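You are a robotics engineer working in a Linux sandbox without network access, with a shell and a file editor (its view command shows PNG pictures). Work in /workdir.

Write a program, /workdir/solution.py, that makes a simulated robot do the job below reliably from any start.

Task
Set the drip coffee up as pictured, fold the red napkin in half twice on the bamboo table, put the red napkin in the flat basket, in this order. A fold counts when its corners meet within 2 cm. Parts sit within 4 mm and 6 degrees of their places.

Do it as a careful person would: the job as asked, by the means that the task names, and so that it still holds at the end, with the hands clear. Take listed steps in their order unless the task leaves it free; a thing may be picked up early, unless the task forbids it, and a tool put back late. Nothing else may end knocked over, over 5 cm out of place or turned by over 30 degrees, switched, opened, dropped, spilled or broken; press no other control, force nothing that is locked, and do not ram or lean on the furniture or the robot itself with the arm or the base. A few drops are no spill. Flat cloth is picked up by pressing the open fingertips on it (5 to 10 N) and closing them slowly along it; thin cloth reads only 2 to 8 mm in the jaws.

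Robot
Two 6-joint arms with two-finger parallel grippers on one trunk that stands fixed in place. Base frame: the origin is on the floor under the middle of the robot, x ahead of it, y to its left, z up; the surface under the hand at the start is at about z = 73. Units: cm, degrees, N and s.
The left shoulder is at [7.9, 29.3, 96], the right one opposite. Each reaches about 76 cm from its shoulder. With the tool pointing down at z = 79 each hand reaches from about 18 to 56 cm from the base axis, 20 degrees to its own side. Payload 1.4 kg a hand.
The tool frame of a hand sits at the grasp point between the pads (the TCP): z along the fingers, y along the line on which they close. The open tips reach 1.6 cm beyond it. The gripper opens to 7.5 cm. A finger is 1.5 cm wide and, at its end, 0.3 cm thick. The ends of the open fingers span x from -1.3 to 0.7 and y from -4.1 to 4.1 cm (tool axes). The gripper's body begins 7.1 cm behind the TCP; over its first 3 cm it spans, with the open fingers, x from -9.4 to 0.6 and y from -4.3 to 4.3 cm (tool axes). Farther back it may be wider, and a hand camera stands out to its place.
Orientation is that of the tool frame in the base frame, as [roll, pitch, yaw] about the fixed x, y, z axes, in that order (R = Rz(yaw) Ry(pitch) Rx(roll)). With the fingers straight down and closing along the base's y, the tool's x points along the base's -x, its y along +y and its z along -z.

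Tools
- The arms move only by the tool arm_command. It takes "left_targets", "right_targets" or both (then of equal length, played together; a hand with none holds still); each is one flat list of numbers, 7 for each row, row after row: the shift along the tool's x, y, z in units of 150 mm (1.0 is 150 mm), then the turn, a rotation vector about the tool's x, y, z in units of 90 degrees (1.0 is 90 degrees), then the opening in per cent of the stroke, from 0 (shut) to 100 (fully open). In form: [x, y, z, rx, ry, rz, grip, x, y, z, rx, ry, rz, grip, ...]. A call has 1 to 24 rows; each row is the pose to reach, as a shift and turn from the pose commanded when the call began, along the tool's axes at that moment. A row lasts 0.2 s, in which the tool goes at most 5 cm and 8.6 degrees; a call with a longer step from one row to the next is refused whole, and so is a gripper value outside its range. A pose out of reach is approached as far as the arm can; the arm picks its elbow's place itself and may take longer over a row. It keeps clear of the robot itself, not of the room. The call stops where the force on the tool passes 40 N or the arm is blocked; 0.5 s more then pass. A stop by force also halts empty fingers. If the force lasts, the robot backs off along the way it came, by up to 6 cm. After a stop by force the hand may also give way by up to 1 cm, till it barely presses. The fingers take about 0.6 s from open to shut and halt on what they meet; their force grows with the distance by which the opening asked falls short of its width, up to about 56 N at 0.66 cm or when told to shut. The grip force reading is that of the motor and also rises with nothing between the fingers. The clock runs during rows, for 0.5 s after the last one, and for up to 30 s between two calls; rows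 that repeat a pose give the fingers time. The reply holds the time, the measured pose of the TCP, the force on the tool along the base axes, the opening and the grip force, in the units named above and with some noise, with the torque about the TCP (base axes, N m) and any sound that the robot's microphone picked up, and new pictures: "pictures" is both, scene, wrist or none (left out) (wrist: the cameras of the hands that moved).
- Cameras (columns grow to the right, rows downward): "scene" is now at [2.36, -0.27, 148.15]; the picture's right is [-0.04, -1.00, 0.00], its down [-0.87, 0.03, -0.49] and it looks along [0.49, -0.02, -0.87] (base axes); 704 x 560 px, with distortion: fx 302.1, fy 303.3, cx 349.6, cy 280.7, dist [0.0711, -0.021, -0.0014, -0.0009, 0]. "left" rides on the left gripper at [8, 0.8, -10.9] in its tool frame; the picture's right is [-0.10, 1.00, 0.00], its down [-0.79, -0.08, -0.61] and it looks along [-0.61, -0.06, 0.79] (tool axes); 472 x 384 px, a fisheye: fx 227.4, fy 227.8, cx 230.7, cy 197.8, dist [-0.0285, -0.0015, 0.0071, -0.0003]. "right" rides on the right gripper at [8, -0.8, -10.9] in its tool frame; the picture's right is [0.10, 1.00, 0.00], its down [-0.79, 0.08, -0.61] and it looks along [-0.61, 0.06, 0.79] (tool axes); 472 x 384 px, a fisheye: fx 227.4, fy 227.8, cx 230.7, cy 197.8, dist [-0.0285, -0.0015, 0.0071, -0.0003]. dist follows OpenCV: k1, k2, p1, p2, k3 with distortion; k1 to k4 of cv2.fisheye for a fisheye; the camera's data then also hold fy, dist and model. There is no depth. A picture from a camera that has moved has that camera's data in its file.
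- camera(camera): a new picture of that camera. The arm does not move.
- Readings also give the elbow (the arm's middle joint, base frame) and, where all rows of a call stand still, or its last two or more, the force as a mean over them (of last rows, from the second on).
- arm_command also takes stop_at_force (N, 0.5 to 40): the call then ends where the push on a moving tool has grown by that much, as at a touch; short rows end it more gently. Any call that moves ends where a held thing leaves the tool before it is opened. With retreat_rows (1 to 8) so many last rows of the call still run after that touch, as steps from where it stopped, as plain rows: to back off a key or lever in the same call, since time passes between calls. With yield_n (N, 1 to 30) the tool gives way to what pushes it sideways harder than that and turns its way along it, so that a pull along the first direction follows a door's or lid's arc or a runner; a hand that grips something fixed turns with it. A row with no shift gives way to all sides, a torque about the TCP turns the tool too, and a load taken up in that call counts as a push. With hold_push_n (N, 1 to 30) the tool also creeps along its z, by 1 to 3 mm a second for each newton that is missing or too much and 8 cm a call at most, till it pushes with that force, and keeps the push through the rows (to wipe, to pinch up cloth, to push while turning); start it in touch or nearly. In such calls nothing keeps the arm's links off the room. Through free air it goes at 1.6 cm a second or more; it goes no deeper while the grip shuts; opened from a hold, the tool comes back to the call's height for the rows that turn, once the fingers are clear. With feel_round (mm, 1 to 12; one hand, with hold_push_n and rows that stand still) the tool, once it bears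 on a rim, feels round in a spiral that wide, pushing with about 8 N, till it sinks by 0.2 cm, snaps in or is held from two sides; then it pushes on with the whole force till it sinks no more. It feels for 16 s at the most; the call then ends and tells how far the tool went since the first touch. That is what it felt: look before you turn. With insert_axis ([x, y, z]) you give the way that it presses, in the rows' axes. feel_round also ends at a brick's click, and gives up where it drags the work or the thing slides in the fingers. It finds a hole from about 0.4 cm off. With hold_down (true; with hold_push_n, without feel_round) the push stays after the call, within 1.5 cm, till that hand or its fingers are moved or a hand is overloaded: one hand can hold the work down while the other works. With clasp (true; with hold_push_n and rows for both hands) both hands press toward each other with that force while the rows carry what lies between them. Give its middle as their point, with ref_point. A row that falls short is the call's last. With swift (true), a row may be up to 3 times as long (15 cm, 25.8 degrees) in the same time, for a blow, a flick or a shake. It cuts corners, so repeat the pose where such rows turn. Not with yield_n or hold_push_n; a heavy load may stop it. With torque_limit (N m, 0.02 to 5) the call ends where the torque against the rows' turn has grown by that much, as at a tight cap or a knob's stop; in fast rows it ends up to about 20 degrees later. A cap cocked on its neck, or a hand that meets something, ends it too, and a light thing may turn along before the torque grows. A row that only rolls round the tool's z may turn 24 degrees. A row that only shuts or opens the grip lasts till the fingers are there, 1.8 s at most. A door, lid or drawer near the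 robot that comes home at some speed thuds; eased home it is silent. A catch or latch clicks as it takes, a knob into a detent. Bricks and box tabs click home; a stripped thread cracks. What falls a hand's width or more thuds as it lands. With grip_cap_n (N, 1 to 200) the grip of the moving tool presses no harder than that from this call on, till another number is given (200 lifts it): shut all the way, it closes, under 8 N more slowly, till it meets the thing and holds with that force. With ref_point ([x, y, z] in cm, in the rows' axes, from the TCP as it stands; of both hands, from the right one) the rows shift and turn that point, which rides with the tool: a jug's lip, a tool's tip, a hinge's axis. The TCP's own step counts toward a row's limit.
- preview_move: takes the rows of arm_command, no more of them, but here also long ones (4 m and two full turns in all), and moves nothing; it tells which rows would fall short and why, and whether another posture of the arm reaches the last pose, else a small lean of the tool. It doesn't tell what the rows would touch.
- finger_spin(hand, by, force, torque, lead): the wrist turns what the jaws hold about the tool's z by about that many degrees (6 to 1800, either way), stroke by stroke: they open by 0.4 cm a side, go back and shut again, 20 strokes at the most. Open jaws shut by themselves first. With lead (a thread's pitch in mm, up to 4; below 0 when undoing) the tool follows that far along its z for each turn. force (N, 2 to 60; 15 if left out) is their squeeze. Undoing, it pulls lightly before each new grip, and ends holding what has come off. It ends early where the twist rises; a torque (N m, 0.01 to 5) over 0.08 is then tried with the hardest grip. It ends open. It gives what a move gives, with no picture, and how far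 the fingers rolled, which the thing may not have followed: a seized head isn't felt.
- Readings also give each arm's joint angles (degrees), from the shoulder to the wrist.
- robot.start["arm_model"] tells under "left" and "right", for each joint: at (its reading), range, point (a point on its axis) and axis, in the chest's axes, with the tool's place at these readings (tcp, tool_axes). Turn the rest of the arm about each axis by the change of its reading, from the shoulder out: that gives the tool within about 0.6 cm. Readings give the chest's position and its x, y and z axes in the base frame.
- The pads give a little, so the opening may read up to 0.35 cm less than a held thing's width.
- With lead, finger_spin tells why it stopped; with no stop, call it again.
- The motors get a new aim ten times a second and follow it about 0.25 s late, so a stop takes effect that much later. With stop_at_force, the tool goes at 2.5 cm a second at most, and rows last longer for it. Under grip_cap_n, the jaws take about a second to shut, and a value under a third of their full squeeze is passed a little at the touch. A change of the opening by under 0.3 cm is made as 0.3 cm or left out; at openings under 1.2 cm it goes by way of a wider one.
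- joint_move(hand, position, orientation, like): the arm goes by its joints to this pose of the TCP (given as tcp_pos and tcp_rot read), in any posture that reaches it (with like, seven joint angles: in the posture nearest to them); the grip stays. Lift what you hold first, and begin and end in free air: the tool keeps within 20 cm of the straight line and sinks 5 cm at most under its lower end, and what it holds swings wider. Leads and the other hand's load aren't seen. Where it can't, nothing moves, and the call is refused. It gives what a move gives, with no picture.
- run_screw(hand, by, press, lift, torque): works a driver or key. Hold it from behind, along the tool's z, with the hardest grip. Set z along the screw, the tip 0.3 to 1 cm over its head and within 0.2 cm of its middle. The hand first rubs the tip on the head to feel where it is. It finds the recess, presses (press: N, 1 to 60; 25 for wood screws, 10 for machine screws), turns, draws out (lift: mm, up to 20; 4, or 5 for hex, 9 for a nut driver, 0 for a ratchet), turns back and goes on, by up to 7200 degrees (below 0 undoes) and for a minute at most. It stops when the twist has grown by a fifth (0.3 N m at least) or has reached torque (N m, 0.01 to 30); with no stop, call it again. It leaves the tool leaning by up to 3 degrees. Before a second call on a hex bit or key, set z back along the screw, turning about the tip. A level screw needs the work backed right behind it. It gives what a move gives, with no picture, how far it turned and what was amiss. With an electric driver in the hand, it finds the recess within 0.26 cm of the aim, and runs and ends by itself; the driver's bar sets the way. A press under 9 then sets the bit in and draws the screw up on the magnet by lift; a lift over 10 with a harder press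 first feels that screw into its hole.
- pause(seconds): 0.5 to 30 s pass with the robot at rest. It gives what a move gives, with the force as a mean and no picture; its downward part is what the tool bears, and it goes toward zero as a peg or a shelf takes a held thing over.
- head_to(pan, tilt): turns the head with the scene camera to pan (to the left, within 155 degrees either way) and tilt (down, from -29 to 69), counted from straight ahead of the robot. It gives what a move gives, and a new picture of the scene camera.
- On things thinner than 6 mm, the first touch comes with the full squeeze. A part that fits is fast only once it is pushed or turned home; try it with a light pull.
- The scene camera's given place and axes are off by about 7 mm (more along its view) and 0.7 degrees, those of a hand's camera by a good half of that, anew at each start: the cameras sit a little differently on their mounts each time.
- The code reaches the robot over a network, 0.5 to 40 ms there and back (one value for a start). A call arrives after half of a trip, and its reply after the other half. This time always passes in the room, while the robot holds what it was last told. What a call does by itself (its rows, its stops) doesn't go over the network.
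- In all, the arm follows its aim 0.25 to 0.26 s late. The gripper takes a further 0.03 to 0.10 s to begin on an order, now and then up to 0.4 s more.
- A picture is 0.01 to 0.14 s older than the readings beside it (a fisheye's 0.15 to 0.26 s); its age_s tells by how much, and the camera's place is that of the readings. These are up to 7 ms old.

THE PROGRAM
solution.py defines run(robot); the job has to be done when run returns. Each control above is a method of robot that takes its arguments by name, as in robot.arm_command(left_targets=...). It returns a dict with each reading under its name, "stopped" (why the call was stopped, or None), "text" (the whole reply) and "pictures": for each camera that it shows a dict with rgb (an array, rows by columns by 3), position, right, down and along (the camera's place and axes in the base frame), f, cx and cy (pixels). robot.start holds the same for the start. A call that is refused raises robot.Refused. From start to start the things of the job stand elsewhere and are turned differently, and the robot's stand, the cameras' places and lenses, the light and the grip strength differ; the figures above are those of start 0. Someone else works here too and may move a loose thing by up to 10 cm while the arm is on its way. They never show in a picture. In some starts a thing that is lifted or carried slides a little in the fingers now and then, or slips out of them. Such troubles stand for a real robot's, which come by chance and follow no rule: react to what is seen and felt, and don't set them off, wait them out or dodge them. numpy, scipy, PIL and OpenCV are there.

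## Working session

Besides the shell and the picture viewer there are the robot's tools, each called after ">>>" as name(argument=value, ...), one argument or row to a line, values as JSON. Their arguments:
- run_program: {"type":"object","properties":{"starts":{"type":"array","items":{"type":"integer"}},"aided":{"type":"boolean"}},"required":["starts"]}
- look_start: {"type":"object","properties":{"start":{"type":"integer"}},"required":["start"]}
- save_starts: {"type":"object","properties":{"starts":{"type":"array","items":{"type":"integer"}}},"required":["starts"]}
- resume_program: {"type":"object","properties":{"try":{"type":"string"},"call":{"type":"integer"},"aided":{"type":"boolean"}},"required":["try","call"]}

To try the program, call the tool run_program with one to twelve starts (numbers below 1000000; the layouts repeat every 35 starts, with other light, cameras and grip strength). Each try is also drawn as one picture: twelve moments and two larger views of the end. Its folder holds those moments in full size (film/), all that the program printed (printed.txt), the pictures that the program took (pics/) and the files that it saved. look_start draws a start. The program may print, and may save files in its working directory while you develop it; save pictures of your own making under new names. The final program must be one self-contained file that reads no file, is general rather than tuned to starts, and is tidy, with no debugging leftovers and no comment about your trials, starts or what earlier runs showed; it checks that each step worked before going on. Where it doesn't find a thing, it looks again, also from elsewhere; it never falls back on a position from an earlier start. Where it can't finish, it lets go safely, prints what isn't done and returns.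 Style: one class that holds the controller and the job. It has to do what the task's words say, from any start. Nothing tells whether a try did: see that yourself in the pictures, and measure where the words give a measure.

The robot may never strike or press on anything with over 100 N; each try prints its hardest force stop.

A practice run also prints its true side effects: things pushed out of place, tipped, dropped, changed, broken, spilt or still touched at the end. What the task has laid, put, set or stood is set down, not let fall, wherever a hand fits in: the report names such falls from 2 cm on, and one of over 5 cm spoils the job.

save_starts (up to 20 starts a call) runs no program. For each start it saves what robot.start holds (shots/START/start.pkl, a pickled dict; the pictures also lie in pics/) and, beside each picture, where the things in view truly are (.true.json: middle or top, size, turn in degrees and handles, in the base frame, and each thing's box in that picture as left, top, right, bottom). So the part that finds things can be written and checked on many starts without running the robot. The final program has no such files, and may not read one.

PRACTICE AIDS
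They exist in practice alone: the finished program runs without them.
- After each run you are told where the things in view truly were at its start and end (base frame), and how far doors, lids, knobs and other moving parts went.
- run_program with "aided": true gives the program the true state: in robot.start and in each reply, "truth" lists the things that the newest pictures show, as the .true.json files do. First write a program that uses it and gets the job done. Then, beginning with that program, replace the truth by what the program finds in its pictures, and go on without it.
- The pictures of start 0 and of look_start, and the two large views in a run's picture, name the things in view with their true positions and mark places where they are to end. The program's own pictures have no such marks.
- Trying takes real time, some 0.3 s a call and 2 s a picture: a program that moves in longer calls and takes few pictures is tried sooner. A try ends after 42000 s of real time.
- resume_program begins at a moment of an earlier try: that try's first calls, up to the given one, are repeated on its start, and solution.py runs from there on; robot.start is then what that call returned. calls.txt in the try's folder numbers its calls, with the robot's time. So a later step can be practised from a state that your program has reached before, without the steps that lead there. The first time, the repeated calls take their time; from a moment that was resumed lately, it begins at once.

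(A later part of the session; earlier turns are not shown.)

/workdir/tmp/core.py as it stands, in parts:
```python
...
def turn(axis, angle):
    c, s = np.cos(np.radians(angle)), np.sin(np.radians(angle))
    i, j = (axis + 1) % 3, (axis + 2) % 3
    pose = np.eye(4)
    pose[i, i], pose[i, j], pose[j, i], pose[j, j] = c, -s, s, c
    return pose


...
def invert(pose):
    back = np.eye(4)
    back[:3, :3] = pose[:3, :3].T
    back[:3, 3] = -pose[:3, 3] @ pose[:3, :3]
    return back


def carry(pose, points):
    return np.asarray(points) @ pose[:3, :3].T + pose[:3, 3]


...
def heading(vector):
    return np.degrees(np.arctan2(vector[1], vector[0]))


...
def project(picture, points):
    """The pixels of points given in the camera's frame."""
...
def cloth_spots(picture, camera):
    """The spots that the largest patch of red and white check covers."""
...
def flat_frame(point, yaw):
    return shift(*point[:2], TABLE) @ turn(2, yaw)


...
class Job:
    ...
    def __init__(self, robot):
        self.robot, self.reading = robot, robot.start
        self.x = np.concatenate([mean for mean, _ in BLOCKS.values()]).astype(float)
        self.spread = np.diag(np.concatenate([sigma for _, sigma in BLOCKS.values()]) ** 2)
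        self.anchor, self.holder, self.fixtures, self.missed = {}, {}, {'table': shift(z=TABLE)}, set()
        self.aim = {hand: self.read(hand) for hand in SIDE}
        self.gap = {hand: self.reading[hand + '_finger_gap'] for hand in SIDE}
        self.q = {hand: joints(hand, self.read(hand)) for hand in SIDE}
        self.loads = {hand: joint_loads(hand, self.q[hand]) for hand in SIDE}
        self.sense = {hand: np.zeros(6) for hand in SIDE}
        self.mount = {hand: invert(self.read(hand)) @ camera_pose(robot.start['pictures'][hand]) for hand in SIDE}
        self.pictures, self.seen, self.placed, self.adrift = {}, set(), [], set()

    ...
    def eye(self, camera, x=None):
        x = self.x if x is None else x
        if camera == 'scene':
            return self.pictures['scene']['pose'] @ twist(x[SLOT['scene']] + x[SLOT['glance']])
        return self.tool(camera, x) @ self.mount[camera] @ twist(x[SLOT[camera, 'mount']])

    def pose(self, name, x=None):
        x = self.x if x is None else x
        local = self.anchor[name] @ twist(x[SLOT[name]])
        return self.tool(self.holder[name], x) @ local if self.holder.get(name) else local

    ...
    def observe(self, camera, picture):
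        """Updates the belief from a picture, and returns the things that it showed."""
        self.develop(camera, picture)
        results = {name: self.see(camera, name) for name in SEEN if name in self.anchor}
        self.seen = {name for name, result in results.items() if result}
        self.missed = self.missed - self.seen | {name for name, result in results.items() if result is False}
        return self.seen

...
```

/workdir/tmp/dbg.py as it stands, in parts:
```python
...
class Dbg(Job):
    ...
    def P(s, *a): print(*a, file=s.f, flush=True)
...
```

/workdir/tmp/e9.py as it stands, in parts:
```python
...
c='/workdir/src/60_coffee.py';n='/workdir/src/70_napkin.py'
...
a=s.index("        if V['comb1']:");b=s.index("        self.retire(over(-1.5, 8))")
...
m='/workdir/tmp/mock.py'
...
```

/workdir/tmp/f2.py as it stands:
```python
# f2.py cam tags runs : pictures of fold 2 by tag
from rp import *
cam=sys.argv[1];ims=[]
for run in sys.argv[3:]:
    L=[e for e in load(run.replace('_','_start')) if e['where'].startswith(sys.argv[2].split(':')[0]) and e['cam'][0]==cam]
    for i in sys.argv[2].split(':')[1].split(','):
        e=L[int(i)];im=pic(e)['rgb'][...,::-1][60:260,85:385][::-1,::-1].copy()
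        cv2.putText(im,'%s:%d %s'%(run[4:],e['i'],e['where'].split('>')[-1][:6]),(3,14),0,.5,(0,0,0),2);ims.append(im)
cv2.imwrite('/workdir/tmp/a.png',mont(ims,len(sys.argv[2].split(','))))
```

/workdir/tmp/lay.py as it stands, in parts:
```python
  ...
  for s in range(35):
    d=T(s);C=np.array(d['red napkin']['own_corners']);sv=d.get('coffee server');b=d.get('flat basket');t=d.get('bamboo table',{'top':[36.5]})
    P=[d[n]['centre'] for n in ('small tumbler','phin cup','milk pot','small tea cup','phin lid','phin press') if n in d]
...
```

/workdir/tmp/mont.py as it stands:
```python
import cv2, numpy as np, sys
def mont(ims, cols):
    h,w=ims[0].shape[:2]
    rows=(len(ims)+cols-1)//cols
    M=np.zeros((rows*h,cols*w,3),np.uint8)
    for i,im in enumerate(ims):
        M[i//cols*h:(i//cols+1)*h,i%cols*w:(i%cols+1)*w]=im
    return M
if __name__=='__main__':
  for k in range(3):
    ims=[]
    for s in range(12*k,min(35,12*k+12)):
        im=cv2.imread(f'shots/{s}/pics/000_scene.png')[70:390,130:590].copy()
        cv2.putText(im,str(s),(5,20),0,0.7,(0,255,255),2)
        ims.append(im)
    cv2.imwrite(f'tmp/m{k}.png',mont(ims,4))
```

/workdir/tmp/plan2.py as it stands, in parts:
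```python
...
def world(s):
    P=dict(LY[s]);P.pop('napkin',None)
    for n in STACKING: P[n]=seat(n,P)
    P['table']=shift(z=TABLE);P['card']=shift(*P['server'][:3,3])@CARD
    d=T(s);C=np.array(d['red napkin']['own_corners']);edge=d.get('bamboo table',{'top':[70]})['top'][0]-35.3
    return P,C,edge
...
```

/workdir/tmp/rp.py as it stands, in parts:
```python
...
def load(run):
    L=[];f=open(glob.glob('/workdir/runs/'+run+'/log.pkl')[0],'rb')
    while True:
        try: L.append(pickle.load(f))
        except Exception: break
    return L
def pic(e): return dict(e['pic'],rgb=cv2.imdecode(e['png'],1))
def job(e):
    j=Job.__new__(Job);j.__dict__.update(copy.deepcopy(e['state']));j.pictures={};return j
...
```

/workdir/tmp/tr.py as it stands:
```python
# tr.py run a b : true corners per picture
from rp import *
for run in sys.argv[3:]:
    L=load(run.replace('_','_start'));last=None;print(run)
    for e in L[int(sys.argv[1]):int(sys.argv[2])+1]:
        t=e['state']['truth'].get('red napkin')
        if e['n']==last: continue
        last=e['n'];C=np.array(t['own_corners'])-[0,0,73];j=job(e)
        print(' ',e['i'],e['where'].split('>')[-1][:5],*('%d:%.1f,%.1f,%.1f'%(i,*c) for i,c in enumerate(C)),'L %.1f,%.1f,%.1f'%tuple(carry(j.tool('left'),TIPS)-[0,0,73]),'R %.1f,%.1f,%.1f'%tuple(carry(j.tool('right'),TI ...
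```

View /workdir/tmp/a.png

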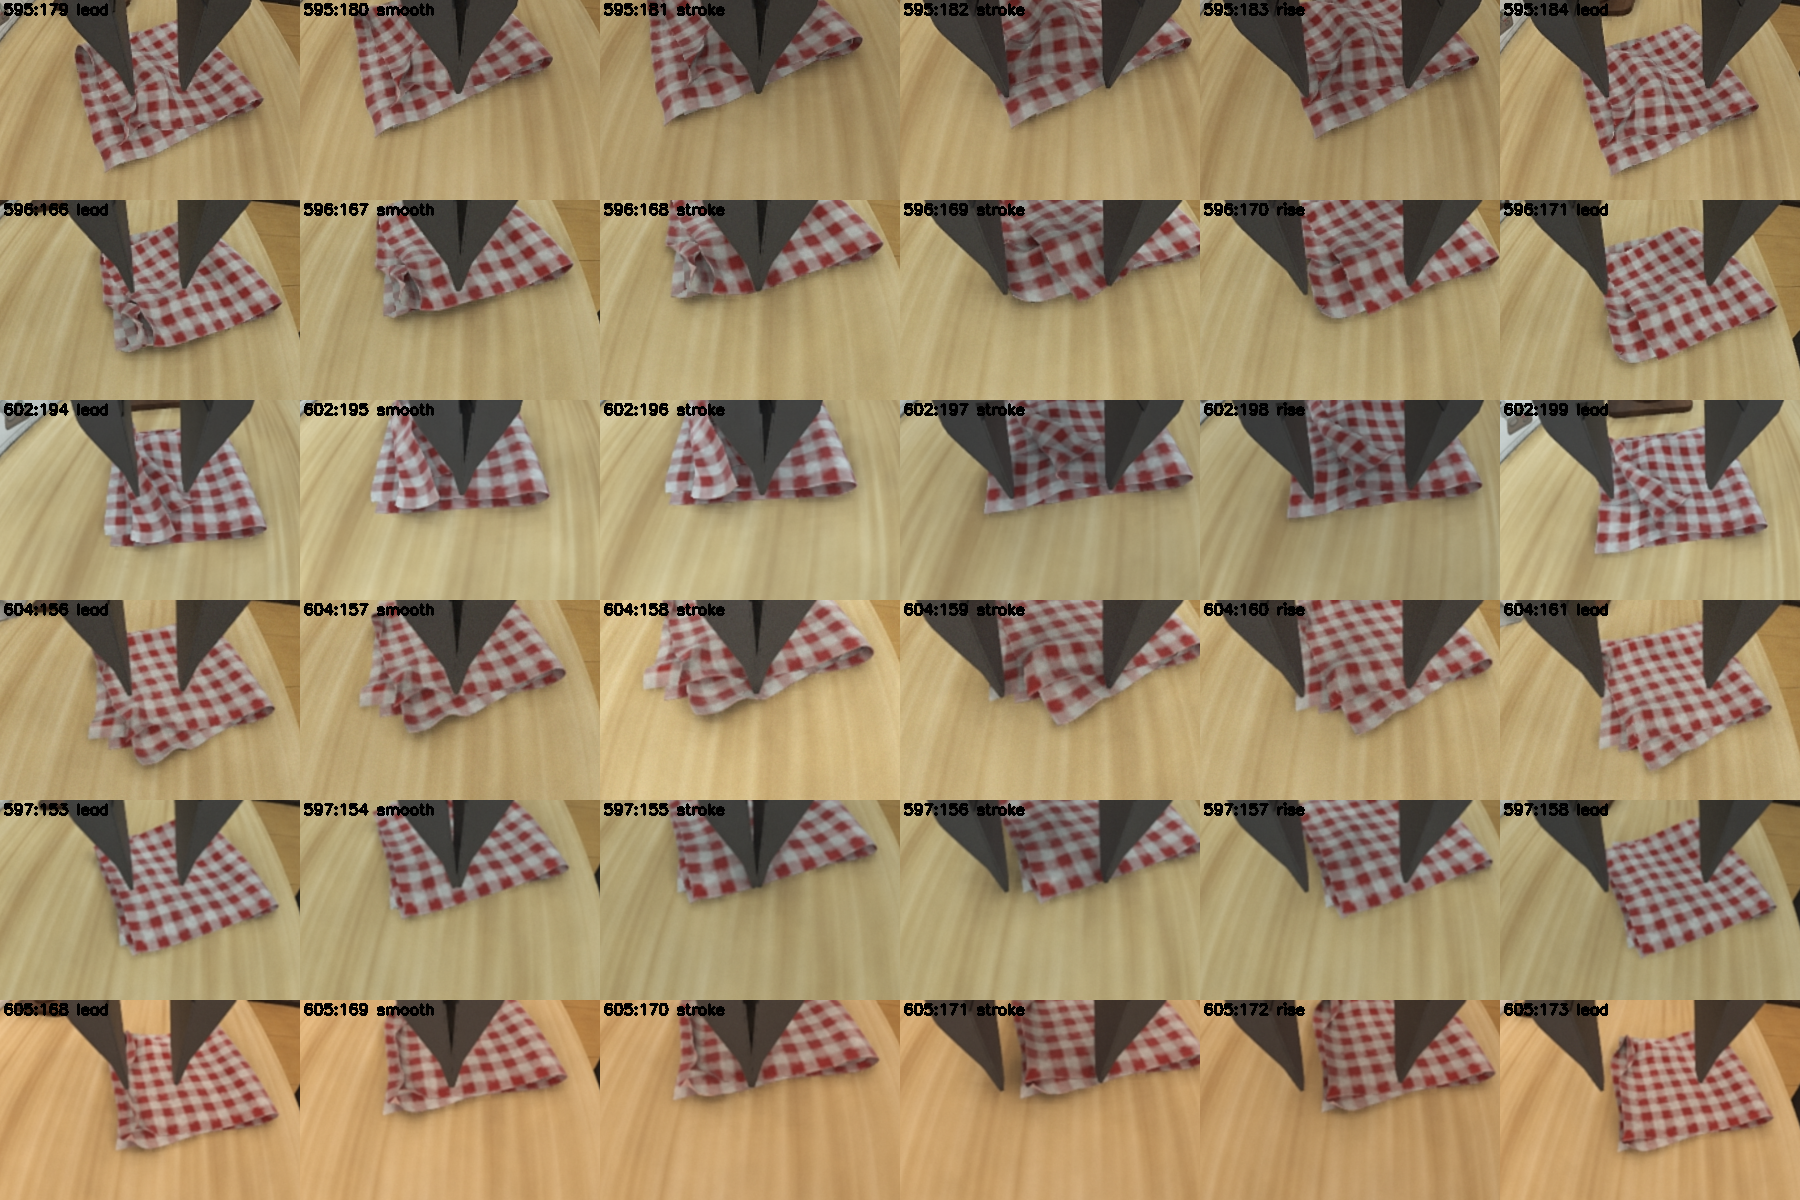

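```bash
cd /workdir/tmp; cat > f3.py <<'EOF'
# f3.py runs: far pair offset (0-3) and pose of corner 3 through fold 2
from rp import *
for run in sys.argv[1:]:
    L=load(run.replace('_','_start'));last=None;out=[];R=None
    for e in L:
        w=e['where'].split('>')
        if not w[0].startswith('second') or e['n']==last: continue
        last=e['n'];C=np.array(e['state']['truth']['red napkin']['own_corners'])
        if R is None: R=turn(2,heading(C[3]-C[2]))[:3,:3];C0=C
        key=e['cam'][0]+w[-1][:4];v=(C[0]-C[3])@R;m=(C[3]-C0[3])@R
        s='%.1f,%.1f,%.1f'%tuple(v)+' m%.0f,%.0f'%tuple(m[:2])
        if not out or abs(v-pv).max()>.25 or abs(m-pm).max()>1: out.append(key+' '+s);pv=v;pm=m
    print(run,' | '.join(out))
EOF
python3 f3.py 033_595 033_596 033_597 033_598 033_602 033_604 033_605 033_607 032_560 032_563 032_566 032_594; python3 tr.py 179 193 033_602
```

```text
033_595 ssurv 0.6,-1.2,0.9 m0,0 | lpinc 0.5,-0.4,0.4 m-1,0 | lrise 0.3,0.5,0.3 m-1,0 | llead 0.1,0.7,0.2 m-12,3 | rlead -0.0,1.0,0.2 m-12,3 | llead -0.3,1.4,0.1 m-12,3
033_596 ssurv -0.6,0.4,0.1 m0,0 | llead -0.6,0.5,0.1 m-14,3 | llead -0.4,0.1,0.0 m-14,3 | lstro -0.3,-0.3,0.1 m-15,3
033_597 ssurv 0.6,-1.4,0.7 m0,0 | rpinc 0.7,-1.4,0.5 m-1,-0 | llead 0.9,-1.1,0.3 m-15,2 | llead 0.8,-0.7,0.2 m-15,2 | ropen 0.7,-0.4,0.1 m-14,2 | llead 0.5,-0.1,0.0 m-14,2 | rstro 0.4,0.1,0.0 m-16,6
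033_598 ssurv 0.1,0.4,0.2 m0,0 | lpinc 0.1,0.8,0.0 m-0,0 | rtrav -0.0,1.1,0.0 m-0,0 | rrise -0.1,1.4,0.0 m-1,-1 | llead 0.1,1.1,0.0 m-15,-1 | llead -0.0,1.5,0.0 m-15,-1
033_602 ssurv 0.2,-2.0,0.2 m0,0 | lpinc 0.1,-1.5,0.1 m-1,1 | rrise 0.0,-1.6,0.1 m-1,-1 | llead 0.2,-1.6,0.1 m-8,-1 | llead 0.5,-1.2,0.0 m-8,-1 | rstro 0.4,-0.8,0.0 m-8,-2
033_604 ssurv 1.1,-1.8,0.2 m0,0 | llead 1.5,-1.6,0.2 m-15,1 | llead 1.8,-1.6,1.0 m-15,1 | llead 1.7,-1.1,0.2 m-15,1 | lstro 1.7,-0.3,0.0 m-16,1
033_605 ssurv 0.5,-0.4,0.7 m0,0 | llead 0.8,-0.3,0.5 m-13,1 | llead 0.8,-0.0,0.2 m-13,1 | llead 0.7,0.5,0.0 m-13,1 | lstro 0.6,0.8,0.0 m-13,0 | rstro 0.5,0.9,0.0 m-14,4
033_607 ssurv 0.0,0.6,0.4 m0,0 | lpinc 0.4,0.4,0.1 m-1,1 | llead 0.5,0.6,0.1 m-14,0 | llead 0.4,1.2,0.0 m-14,0 | llead 0.3,1.5,0.5 m-14,0 | llead 0.3,1.4,0.0 m-14,0 | rstro 0.1,1.6,0.0 m-14,-0
032_560 
032_563 ssurv -0.6,1.4,0.1 m0,0 | lpinc -0.4,1.2,0.1 m-1,0 | llead -0.6,1.1,0.1 m-15,1 | llead -1.1,2.0,0.3 m-15,1 | llead -1.0,2.0,0.0 m-15,1 | rstro -1.2,1.9,0.0 m-16,3
032_566 ssurv 0.9,-0.1,0.6 m0,0 | llead 1.1,-0.0,0.5 m-14,3 | llead 1.0,0.9,0.0 m-14,3 | llead 0.9,1.0,0.3 m-14,3 | lopen 0.9,0.9,0.0 m-14,3
032_594 ssurv -0.5,0.6,0.5 m0,0 | lpinc -0.4,0.7,0.2 m-0,0 | rpinc -0.4,1.1,0.2 m-1,-0 | llead -0.5,0.9,0.2 m-15,0 | llead -0.6,1.4,0.0 m-15,0 | llead -0.9,1.6,0.0 m-15,0 | rstro -1.1,2.1,0.0 m-15,1
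033_602
  179 pinch 0:54.0,6.5,0.2 1:27.7,0.7,1.1 2:28.3,-0.6,1.5 3:53.5,8.0,0.1 L 27.7,-1.4,1.5 R 30.3,-8.9,0.2
  180 rise 0:53.9,5.2,0.2 1:27.7,0.7,1.1 2:28.3,-0.6,1.5 3:53.4,6.7,0.1 L 27.7,-1.4,1.5 R 29.3,-9.8,1.7
  181 lead 0:47.9,3.6,0.2 1:31.7,0.5,11.6 2:32.4,-1.0,11.5 3:47.2,5.1,0.1 L 31.7,-1.4,11.4 R 35.7,-11.4,11.5
  183 lead 0:47.9,3.7,0.2 1:38.4,2.3,8.8 2:39.0,0.8,8.8 3:47.2,5.1,0.1 L 38.5,0.2,8.5 R 42.4,-9.5,8.6
  185 lead 0:48.0,3.7,0.2 1:41.7,3.2,5.3 2:42.3,1.7,5.3 3:47.2,5.1,0.1 L 41.9,1.0,5.0 R 45.7,-8.5,5.1
  187 lead 0:48.0,4.1,0.1 1:44.1,3.8,3.2 2:44.7,2.3,3.3 3:47.2,5.1,0.1 L 44.2,1.4,3.1 R 48.3,-7.5,2.9
  189 lead 0:48.0,4.1,0.1 1:44.1,3.8,3.2 2:44.7,2.3,3.3 3:47.2,5.1,0.1 L 44.2,1.4,3.1 R 48.5,-7.2,2.2
  190 open_ 0:48.0,4.2,0.1 1:43.9,4.0,3.1 2:44.4,2.5,3.2 3:47.2,5.1,0.1 L 44.0,1.5,3.0 R 49.3,-8.2,1.7
  191 lead 0:48.0,4.2,0.1 1:43.9,4.0,3.1 2:44.4,2.5,3.2 3:47.2,5.1,0.1 L 44.0,1.5,3.0 R 49.4,-8.1,7.2
  192 lead 0:48.0,4.2,0.2 1:43.5,4.0,2.6 2:44.1,2.6,2.2 3:47.3,5.1,0.1 L 43.8,2.0,1.9 R 44.8,-20.5,15.2
  193 open_ 0:48.9,4.1,0.2 1:43.4,4.1,1.3 2:43.0,1.7,2.3 3:48.2,5.0,0.1 L 43.8,2.1,1.2 R 44.9,-20.5,15.2
```

```bash
cd /workdir/tmp; cat > f4.py <<'EOF'
# f4.py runs: fold 1 pair offsets (along,out,z) at hold, open, rise, F1
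from rp import *
for run in sys.argv[1:]:
    L=load(run.replace('_','_start'));last=None;rows=[]
    F=[e for e in L if e['where'].startswith('second')][0]
    C=np.array(F['state']['truth']['red napkin']['own_corners']);R=turn(2,heading(C[3]-C[2]))[:3,:3]
    E=[e for e in L if e['where'].startswith('first') and e['cam']=='left']
    S=E[-5:]+[F]
    for a,b in((0,3),(1,2)):
        print(run[4:],'%d-%d'%(a,b),' | '.join('%s %4.1f,%4.1f,%3.1f'%(e['where'].split('>')[-1][:4],*((lambda C:(C[a]-C[b])@R)(np.array(e['state']['truth']['red napkin']['own_corners'])))) for e in S),'gap',E[-3]['state']['reading'][('left','right')[a]+'_finger_gap'])
EOF
python3 f4.py 033_595 033_597 033_602 033_605 033_596 033_598 033_604 033_607 032_563 032_566 032_594; python3 f2.py l first:-4,-3,-2,-1 033_595 033_597 033_602 033_605 033_596 033_598 033_604 033_607
```

```text
595 0-3 lead  0.8,-14.8,11.3 | lead  1.0,-11.9,8.3 | lead  0.7,-5.7,4.7 | lead  0.3,-4.1,2.2 | lead  0.6,-1.2,0.9 | surv  0.6,-1.2,0.9 gap 0.2
595 1-2 lead  1.3,-16.1,10.6 | lead  1.6,-10.9,8.5 | lead  1.2,-4.5,4.8 | lead  1.2,-2.5,1.9 | lead  1.2,-0.5,0.3 | surv  1.2,-0.5,0.3 gap 0.2
597 0-3 lead  0.1,-12.1,8.7 | lead -0.0,-5.9,5.2 | lead -0.0,-4.4,2.8 | open  0.6,-1.4,0.7 | lead  0.6,-1.4,0.7 | surv  0.6,-1.4,0.7 gap 0.2
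597 1-2 lead  0.7,-11.1,10.0 | lead  0.6,-4.7,6.5 | lead  1.1,-3.2,3.5 | open  1.7, 1.0,0.1 | lead  1.7, 1.0,0.1 | surv  1.7, 1.0,0.1 gap 0.17
602 0-3 lead -1.2,-11.3,7.1 | lead -0.4,-5.9,4.0 | lead -0.1,-4.0,0.9 | open  0.4,-3.2,0.2 | lead  0.2,-2.0,0.2 | surv  0.2,-2.0,0.2 gap 0.17
602 1-2 lead  0.4,-10.6,8.4 | lead  1.0,-5.1,4.9 | lead  1.4,-2.8,1.9 | open  1.4, 0.1,0.5 | lead  1.4, 0.1,0.5 | surv  1.4, 0.1,0.5 gap 0.2
605 0-3 lead  0.7,-12.1,8.8 | lead  0.6,-6.1,5.1 | lead  0.2,-4.3,2.4 | open  0.5,-0.4,0.7 | lead  0.5,-0.4,0.7 | surv  0.5,-0.4,0.7 gap 0.2
605 1-2 lead  1.5,-11.5,8.3 | lead  1.1,-4.7,4.8 | lead  1.3,-3.3,1.7 | open  1.4,-0.3,0.3 | lead  1.4,-0.3,0.3 | surv  1.4,-0.3,0.3 gap 0.2
596 0-3 lead  0.5,-11.9,9.2 | lead  0.2,-5.9,5.9 | lead -0.1,-4.2,3.1 | open -0.6, 0.4,0.1 | lead -0.6, 0.4,0.1 | surv -0.6, 0.4,0.1 gap 0.18
596 1-2 lead  1.6,-11.4,8.1 | lead  0.8,-5.1,4.5 | lead  1.1,-2.8,2.6 | open  0.8, 0.3,0.0 | lead  0.8, 0.3,0.0 | surv  0.8, 0.3,0.0 gap 0.2
598 0-3 lead  0.3,-12.6,9.2 | lead  0.3,-6.4,5.9 | lead  0.1,-4.1,3.3 | open  0.1, 0.4,0.2 | lead  0.1, 0.4,0.2 | surv  0.1, 0.4,0.2 gap 0.17
598 1-2 lead  0.7,-11.0,8.3 | lead  0.6,-4.8,4.8 | lead  0.9,-2.6,2.8 | open  1.2,-0.3,0.2 | lead  1.2,-0.3,0.2 | surv  1.2,-0.3,0.2 gap 0.2
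604 0-3 lead  0.4,-11.0,7.9 | lead  0.4,-5.7,5.0 | lead -0.1,-4.4,2.9 | open  1.1,-1.8,0.2 | lead  1.1,-1.8,0.2 | surv  1.1,-1.8,0.2 gap 0.18
604 1-2 lead  1.5,-11.4,8.5 | lead  1.4,-4.9,5.0 | lead  1.7,-3.3,2.8 | open  2.7, 0.5,0.1 | lead  2.7, 0.5,0.1 | surv  2.7, 0.5,0.1 gap 0.19
607 0-3 lead -0.2,-11.8,8.8 | lead -0.0,-5.8,5.7 | lead  0.2,-4.3,3.4 | open  0.0, 0.6,0.4 | lead  0.0, 0.6,0.4 | surv  0.0, 0.6,0.4 gap 0.2
607 1-2 lead  0.8,-11.4,8.4 | lead  0.5,-4.9,4.7 | lead  1.1,-2.6,2.7 | open  0.8, 0.6,0.0 | lead  0.8, 0.6,0.0 | surv  0.8, 0.6,0.0 gap 0.2
563 0-3 lead -0.5, 1.0,0.5 | stro -0.4, 1.5,0.1 | stro -0.4, 1.4,0.1 | rise -0.6, 1.4,0.1 | lead -0.6, 1.4,0.1 | surv -0.6, 1.4,0.1 gap 4.74
563 1-2 lead  0.3,-0.8,0.2 | stro  0.1,-0.9,0.2 | stro  0.5, 0.7,-0.1 | rise  0.1, 0.4,0.0 | lead  0.1, 0.4,0.0 | surv  0.1, 0.4,0.0 gap 4.77
566 0-3 lead  1.2,-9.5,8.1 | lead  1.1,-3.8,4.9 | lead  0.2,-3.4,2.5 | open  0.9,-0.1,0.6 | lead  0.9,-0.1,0.6 | surv  0.9,-0.1,0.6 gap 0.19
566 1-2 lead  1.7,-10.8,8.4 | lead  1.4,-4.8,5.0 | lead  1.1,-2.6,1.9 | open  1.9, 1.1,0.3 | lead  1.9, 1.1,0.3 | surv  1.9, 1.1,0.3 gap 0.19
594 0-3 lead -0.1,-11.7,9.4 | lead  0.1,-4.9,5.9 | lead  0.0,-2.7,2.6 | open -0.5, 0.6,0.5 | lead -0.5, 0.6,0.5 | surv -0.5, 0.6,0.5 gap 0.19
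594 1-2 lead  0.5,-11.1,8.3 | lead  0.6,-4.9,4.9 | lead  0.6,-2.8,2.0 | open  0.5,-0.7,0.2 | lead  0.5,-0.7,0.2 | surv  0.5,-0.7,0.2 gap 0.19
```

View /workdir/tmp/a.png

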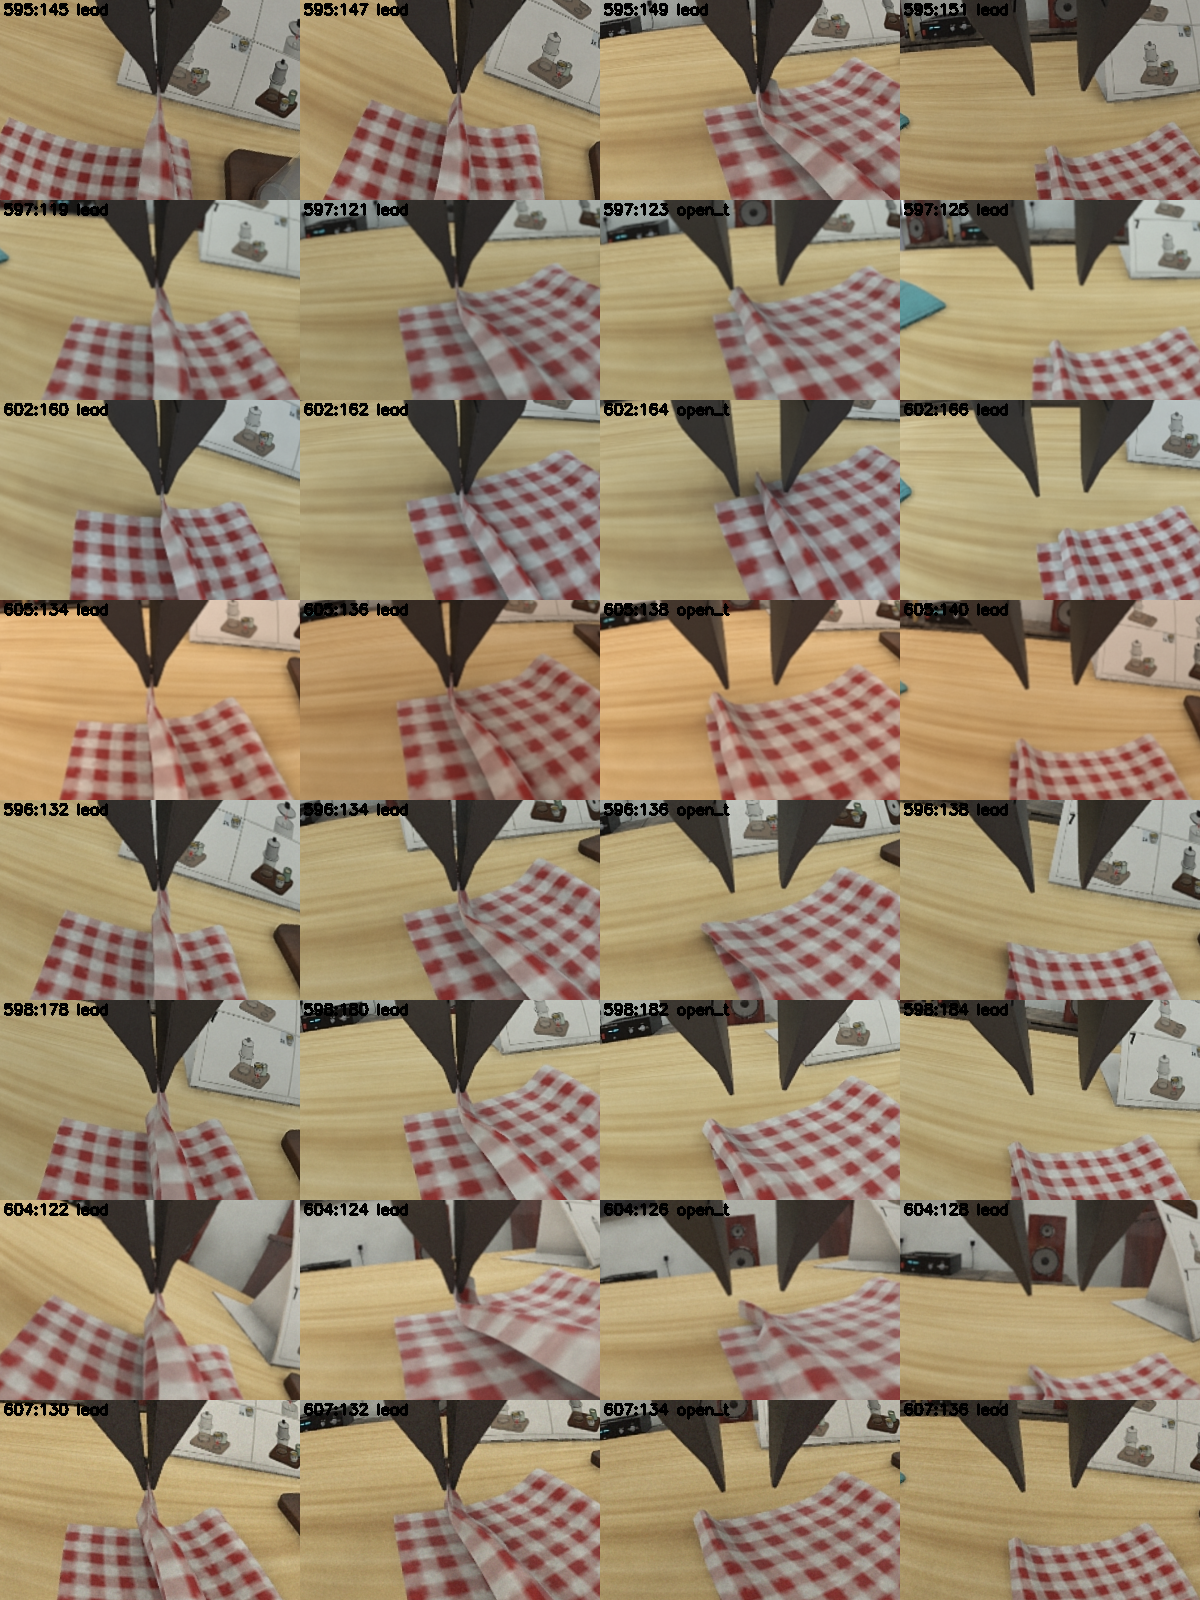

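```bash
cd /workdir/tmp; cat rp.py | head -30; cat > f5.py <<'EOF'
# f5.py runs: strip from above at F1, in the frame of true corners 2->3, spine distance profile
from rp import *
ims=[]
for run in sys.argv[1:]:
    L=load(run.replace('_','_start'));e=[e for e in L if e['where'].startswith('second')][0]
    j=job(e);j.observe('scene',pic(e));C=np.array(e['state']['truth']['red napkin']['own_corners'])
    T=e['state']['truth'];d=(np.array(T['coffee server']['centre'])-j.pose('server')[:3,3])*[1,1,0]
    F=flat_frame(C[2]-d,heading(C[3]-C[2]));P=j.pictures['scene'];eye=j.eye('scene')
    G=np.dstack(np.meshgrid(np.arange(34,-4,-.1),np.arange(4,-19,-.1),.4,indexing='ij'))
    u=project(P,carry(invert(eye)@F,G)).astype('f4');im=cv2.remap(P['rgb'][...,::-1],u[...,0],u[...,1],cv2.INTER_CUBIC)
    S=carry(invert(F),cloth_spots(P,eye));c=carry(invert(F),C-d)
    for i in range(4): cv2.circle(im,(int((4-c[i,1])*10),int((34-c[i,0])*10)),3,(255,0,0) if i<2 else (0,0,0),-1)
    cv2.putText(im,run[4:],(3,14),0,.5,(0,0,0),2);ims.append(im)
    print(run,'width',*['%.1f'%np.ptp(S[abs(S[:,0]-x)<.5,1]) for x in (2.5,6,10,15,20,24,28)],'spine',*['%.1f'%-S[abs(S[:,0]-x)<.5,1].min() for x in (2.5,6,10,15,20,24,28)])
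cv2.imwrite('/workdir/tmp/a.png',mont(ims,6))
EOF
python3 f5.py 033_596 033_597 033_602 033_604 033_595 033_598 033_605 033_607 032_563 032_566 032_594
```

```text
import pickle,cv2,numpy as np,sys,glob,copy
sys.path.insert(0,'/workdir/tmp')
import core as c
from core import *
from mont import mont
from shapefit import drawfit,NM
np.set_printoptions(precision=2,suppress=True,linewidth=170)
def load(run):
    L=[];f=open(glob.glob('/workdir/runs/'+run+'/log.pkl')[0],'rb')
    while True:
        try: L.append(pickle.load(f))
        except Exception: break
    return L
def pic(e): return dict(e['pic'],rgb=cv2.imdecode(e['png'],1))
def job(e):
    j=Job.__new__(Job);j.__dict__.update(copy.deepcopy(e['state']));j.pictures={};return j
def show(j,cam,sc=2,names=None):
    p=j.pictures[cam];P={n:j.pose(n) for n in j.anchor}
    return drawfit(p,p['rgb'],j.eye(cam),P,sc,names)
def crop(j,cam,name,im,sc,half=110,z=3):
    u=project(j.pictures[cam],carry(invert(j.eye(cam))@j.pose(name),[0,0,z]))
    x,y=int(u[0]*sc),int(u[1]*sc);h=int(half*sc)
    im=cv2.copyMakeBorder(im,h,h,h,h,0);return im[max(y,0):max(y,0)+2*h,max(x,0):max(x,0)+2*h]
if __name__=='__main__':
    L=load(sys.argv[1]);name=sys.argv[2];ims=[];sc=float(sys.argv[3]);half=int(sys.argv[4])
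    for a in sys.argv[5:]:
        raw=a.endswith('r');e=L[int(a.rstrip('r'))];j=job(e);j.observe(e['cam'],pic(e))
        im=show(j,e['cam'],sc,['basket'] if raw else None)
        if raw: im=cv2.resize(pic(e)['rgb'][...,::-1],None,fx=sc,fy=sc,interpolation=cv2.INTER_CUBIC)
        if name!='all': im=crop(j,e['cam'],name,im,sc,half)
033_596 width 14.2 14.3 14.6 14.9 14.6 14.0 13.5 spine 14.1 14.1 14.3 14.0 14.1 13.9 13.4
033_597 width 14.6 14.2 14.4 15.2 15.0 14.6 14.5 spine 13.6 13.9 14.1 14.3 14.4 14.5 14.6
033_602 width 13.7 14.1 14.4 15.2 15.2 14.9 15.0 spine 13.6 13.8 14.1 14.2 14.4 14.6 14.8
033_604 width 13.4 13.6 14.5 15.0 14.9 14.5 14.6 spine 13.4 13.5 13.9 14.1 14.3 14.4 14.6
033_595 width 13.8 14.3 14.4 14.9 15.0 14.5 14.3 spine 13.9 14.3 14.3 14.2 14.4 14.4 14.3
033_598 width 13.7 13.7 14.3 14.8 14.8 14.2 13.8 spine 13.3 13.4 13.8 13.9 14.2 14.1 14.0
033_605 width 13.5 14.1 14.4 15.0 14.6 14.4 14.0 spine 14.1 14.2 14.5 14.4 14.4 14.4 14.0
033_607 width 14.5 14.5 14.6 15.0 14.7 14.4 14.0 spine 14.4 14.5 14.5 14.3 14.3 14.0 13.5
032_563 width 14.4 14.4 14.4 14.9 14.6 14.7 14.5 spine 14.3 14.3 14.2 14.1 14.1 13.7 13.3
032_566 width 14.5 14.5 14.6 15.0 14.7 14.3 14.0 spine 14.0 13.8 14.2 14.3 14.4 14.3 14.0
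032_594 width 14.2 14.1 14.5 15.0 14.7 14.3 14.0 spine 14.2 14.2 14.3 14.1 14.1 14.0 13.6
```

View /workdir/tmp/a.png

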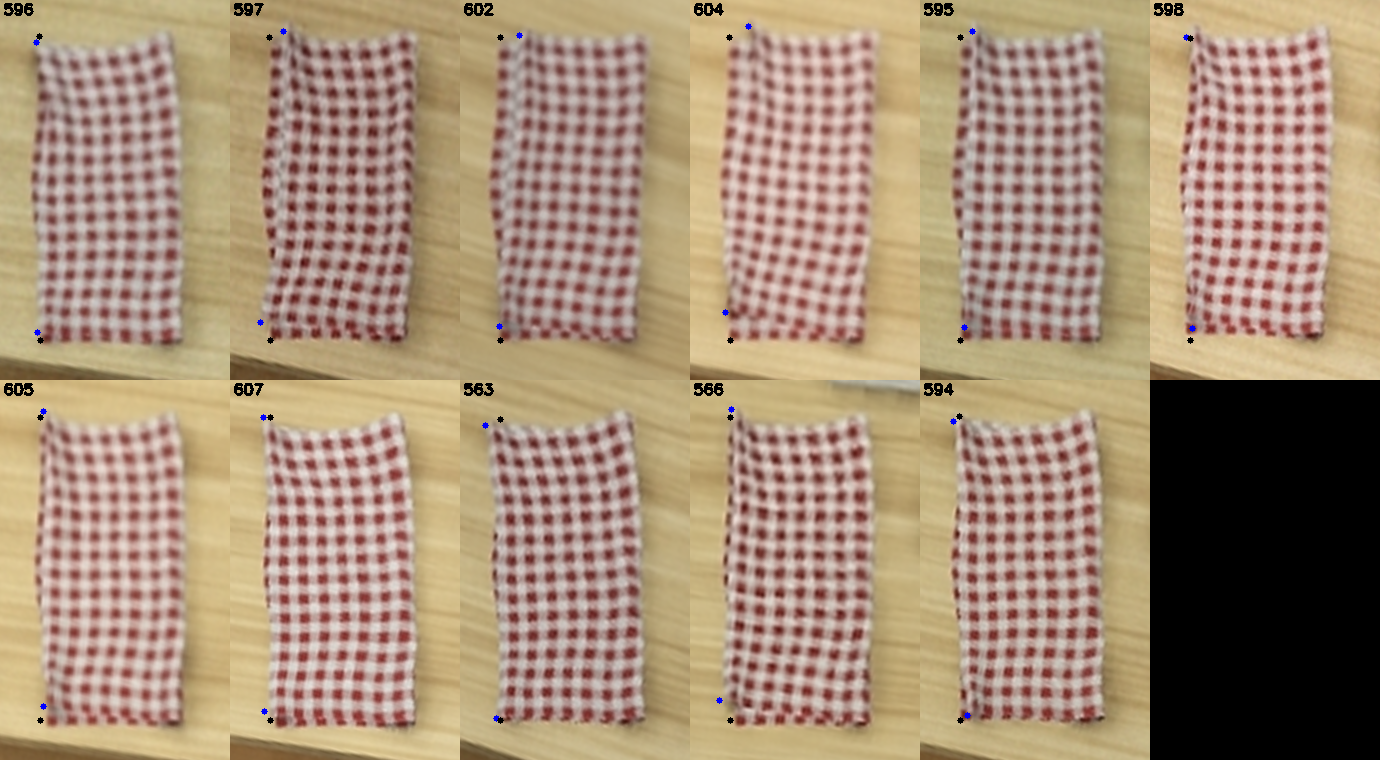

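```bash
cd /workdir/tmp; cat > f6.py <<'EOF'
from rp import *
for run in sys.argv[1:]:
    L=load(run.replace('_','_start'));e=[e for e in L if e['where'].startswith('second')][0];T=e['state']['truth']
    C=np.array(T['red napkin']['own_corners']);edge=T['bamboo table'].get('top',T['bamboo table'].get('centre'))[0]-36.5
    p=[e for e in L if e['where'].startswith('first') and e['where'].endswith('lead')][-2]
    q=[e for e in L if e['where'].startswith('second') and e['where'].endswith('lead') and e['cam']=='right'][3]
    print(run,'edge',edge,'believed %.1f'%e['state']['edge'],'margin %.1f'%(C[2,0]-edge),'C2',C[2,:2],'C3',C[3,:2],'f1',*p['state']['tilts'].values(),'f2',*q['state']['tilts'].values())
EOF
python3 f6.py 033_596 033_597 033_602 033_604 033_595 033_598 033_605 033_607
```

```text
033_596 edge 28.5 believed 29.6 margin 3.3 C2 [31.8  5.8] C3 [61.8 10.2] f1 [  0.  25. -12.] [ 0. 22.  6.] f2 [ 0. 16.  0.] [ 0. 46.  0.]
033_597 edge 28.5 believed 30.8 margin 3.7 C2 [32.2 20.3] C3 [61.8 26.6] f1 [ 0. 34.  0.] [21. 34. 12.] f2 [ 0. 13.  0.] [-6. 43.  0.]
033_602 edge 18.5 believed 19.4 margin 7.2 C2 [25.7 -1.2] C3 [54.5  8. ] f1 [ 0. 19.  0.] [ 0. 10.  0.] f2 [-3. 28.  0.] [-36.  46.  -9.]
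033_604 edge 33.5 believed 33.8 margin 4.4 C2 [37.9  2. ] C3 [67.7  6.9] f1 [-15.  43.  -9.] [ 0. 31.  6.] f2 [ 0. 28.  0.] [ 0. 25.  0.]
033_595 edge 23.5 believed 24.4 margin 4.9 C2 [28.4 19.6] C3 [58.3 24.3] f1 [-9. 31.  0.] [24. 25. 12.] f2 [ 0. 19.  0.] [-6. 46. -6.]
033_598 edge 28.5 believed 30.4 margin 5.0 C2 [33.5  9. ] C3 [62.8 16.3] f1 [ -3.  28. -12.] [ 0. 25.  3.] f2 [ 0. 28.  0.] [ 0. 31.  0.]
033_605 edge 28.5 believed 28.6 margin 2.9 C2 [31.4 20. ] C3 [61.3 24.7] f1 [-6. 31. -9.] [ 3. 22.  9.] f2 [ 0. 28.  0.] [ 0. 34.  0.]
033_607 edge 28.5 believed 29.2 margin 2.8 C2 [31.3  8. ] C3 [61.1 13.3] f1 [-3. 22. -6.] [ 0. 16. 12.] f2 [ 0. 34.  0.] [ 0. 31.  0.]
```

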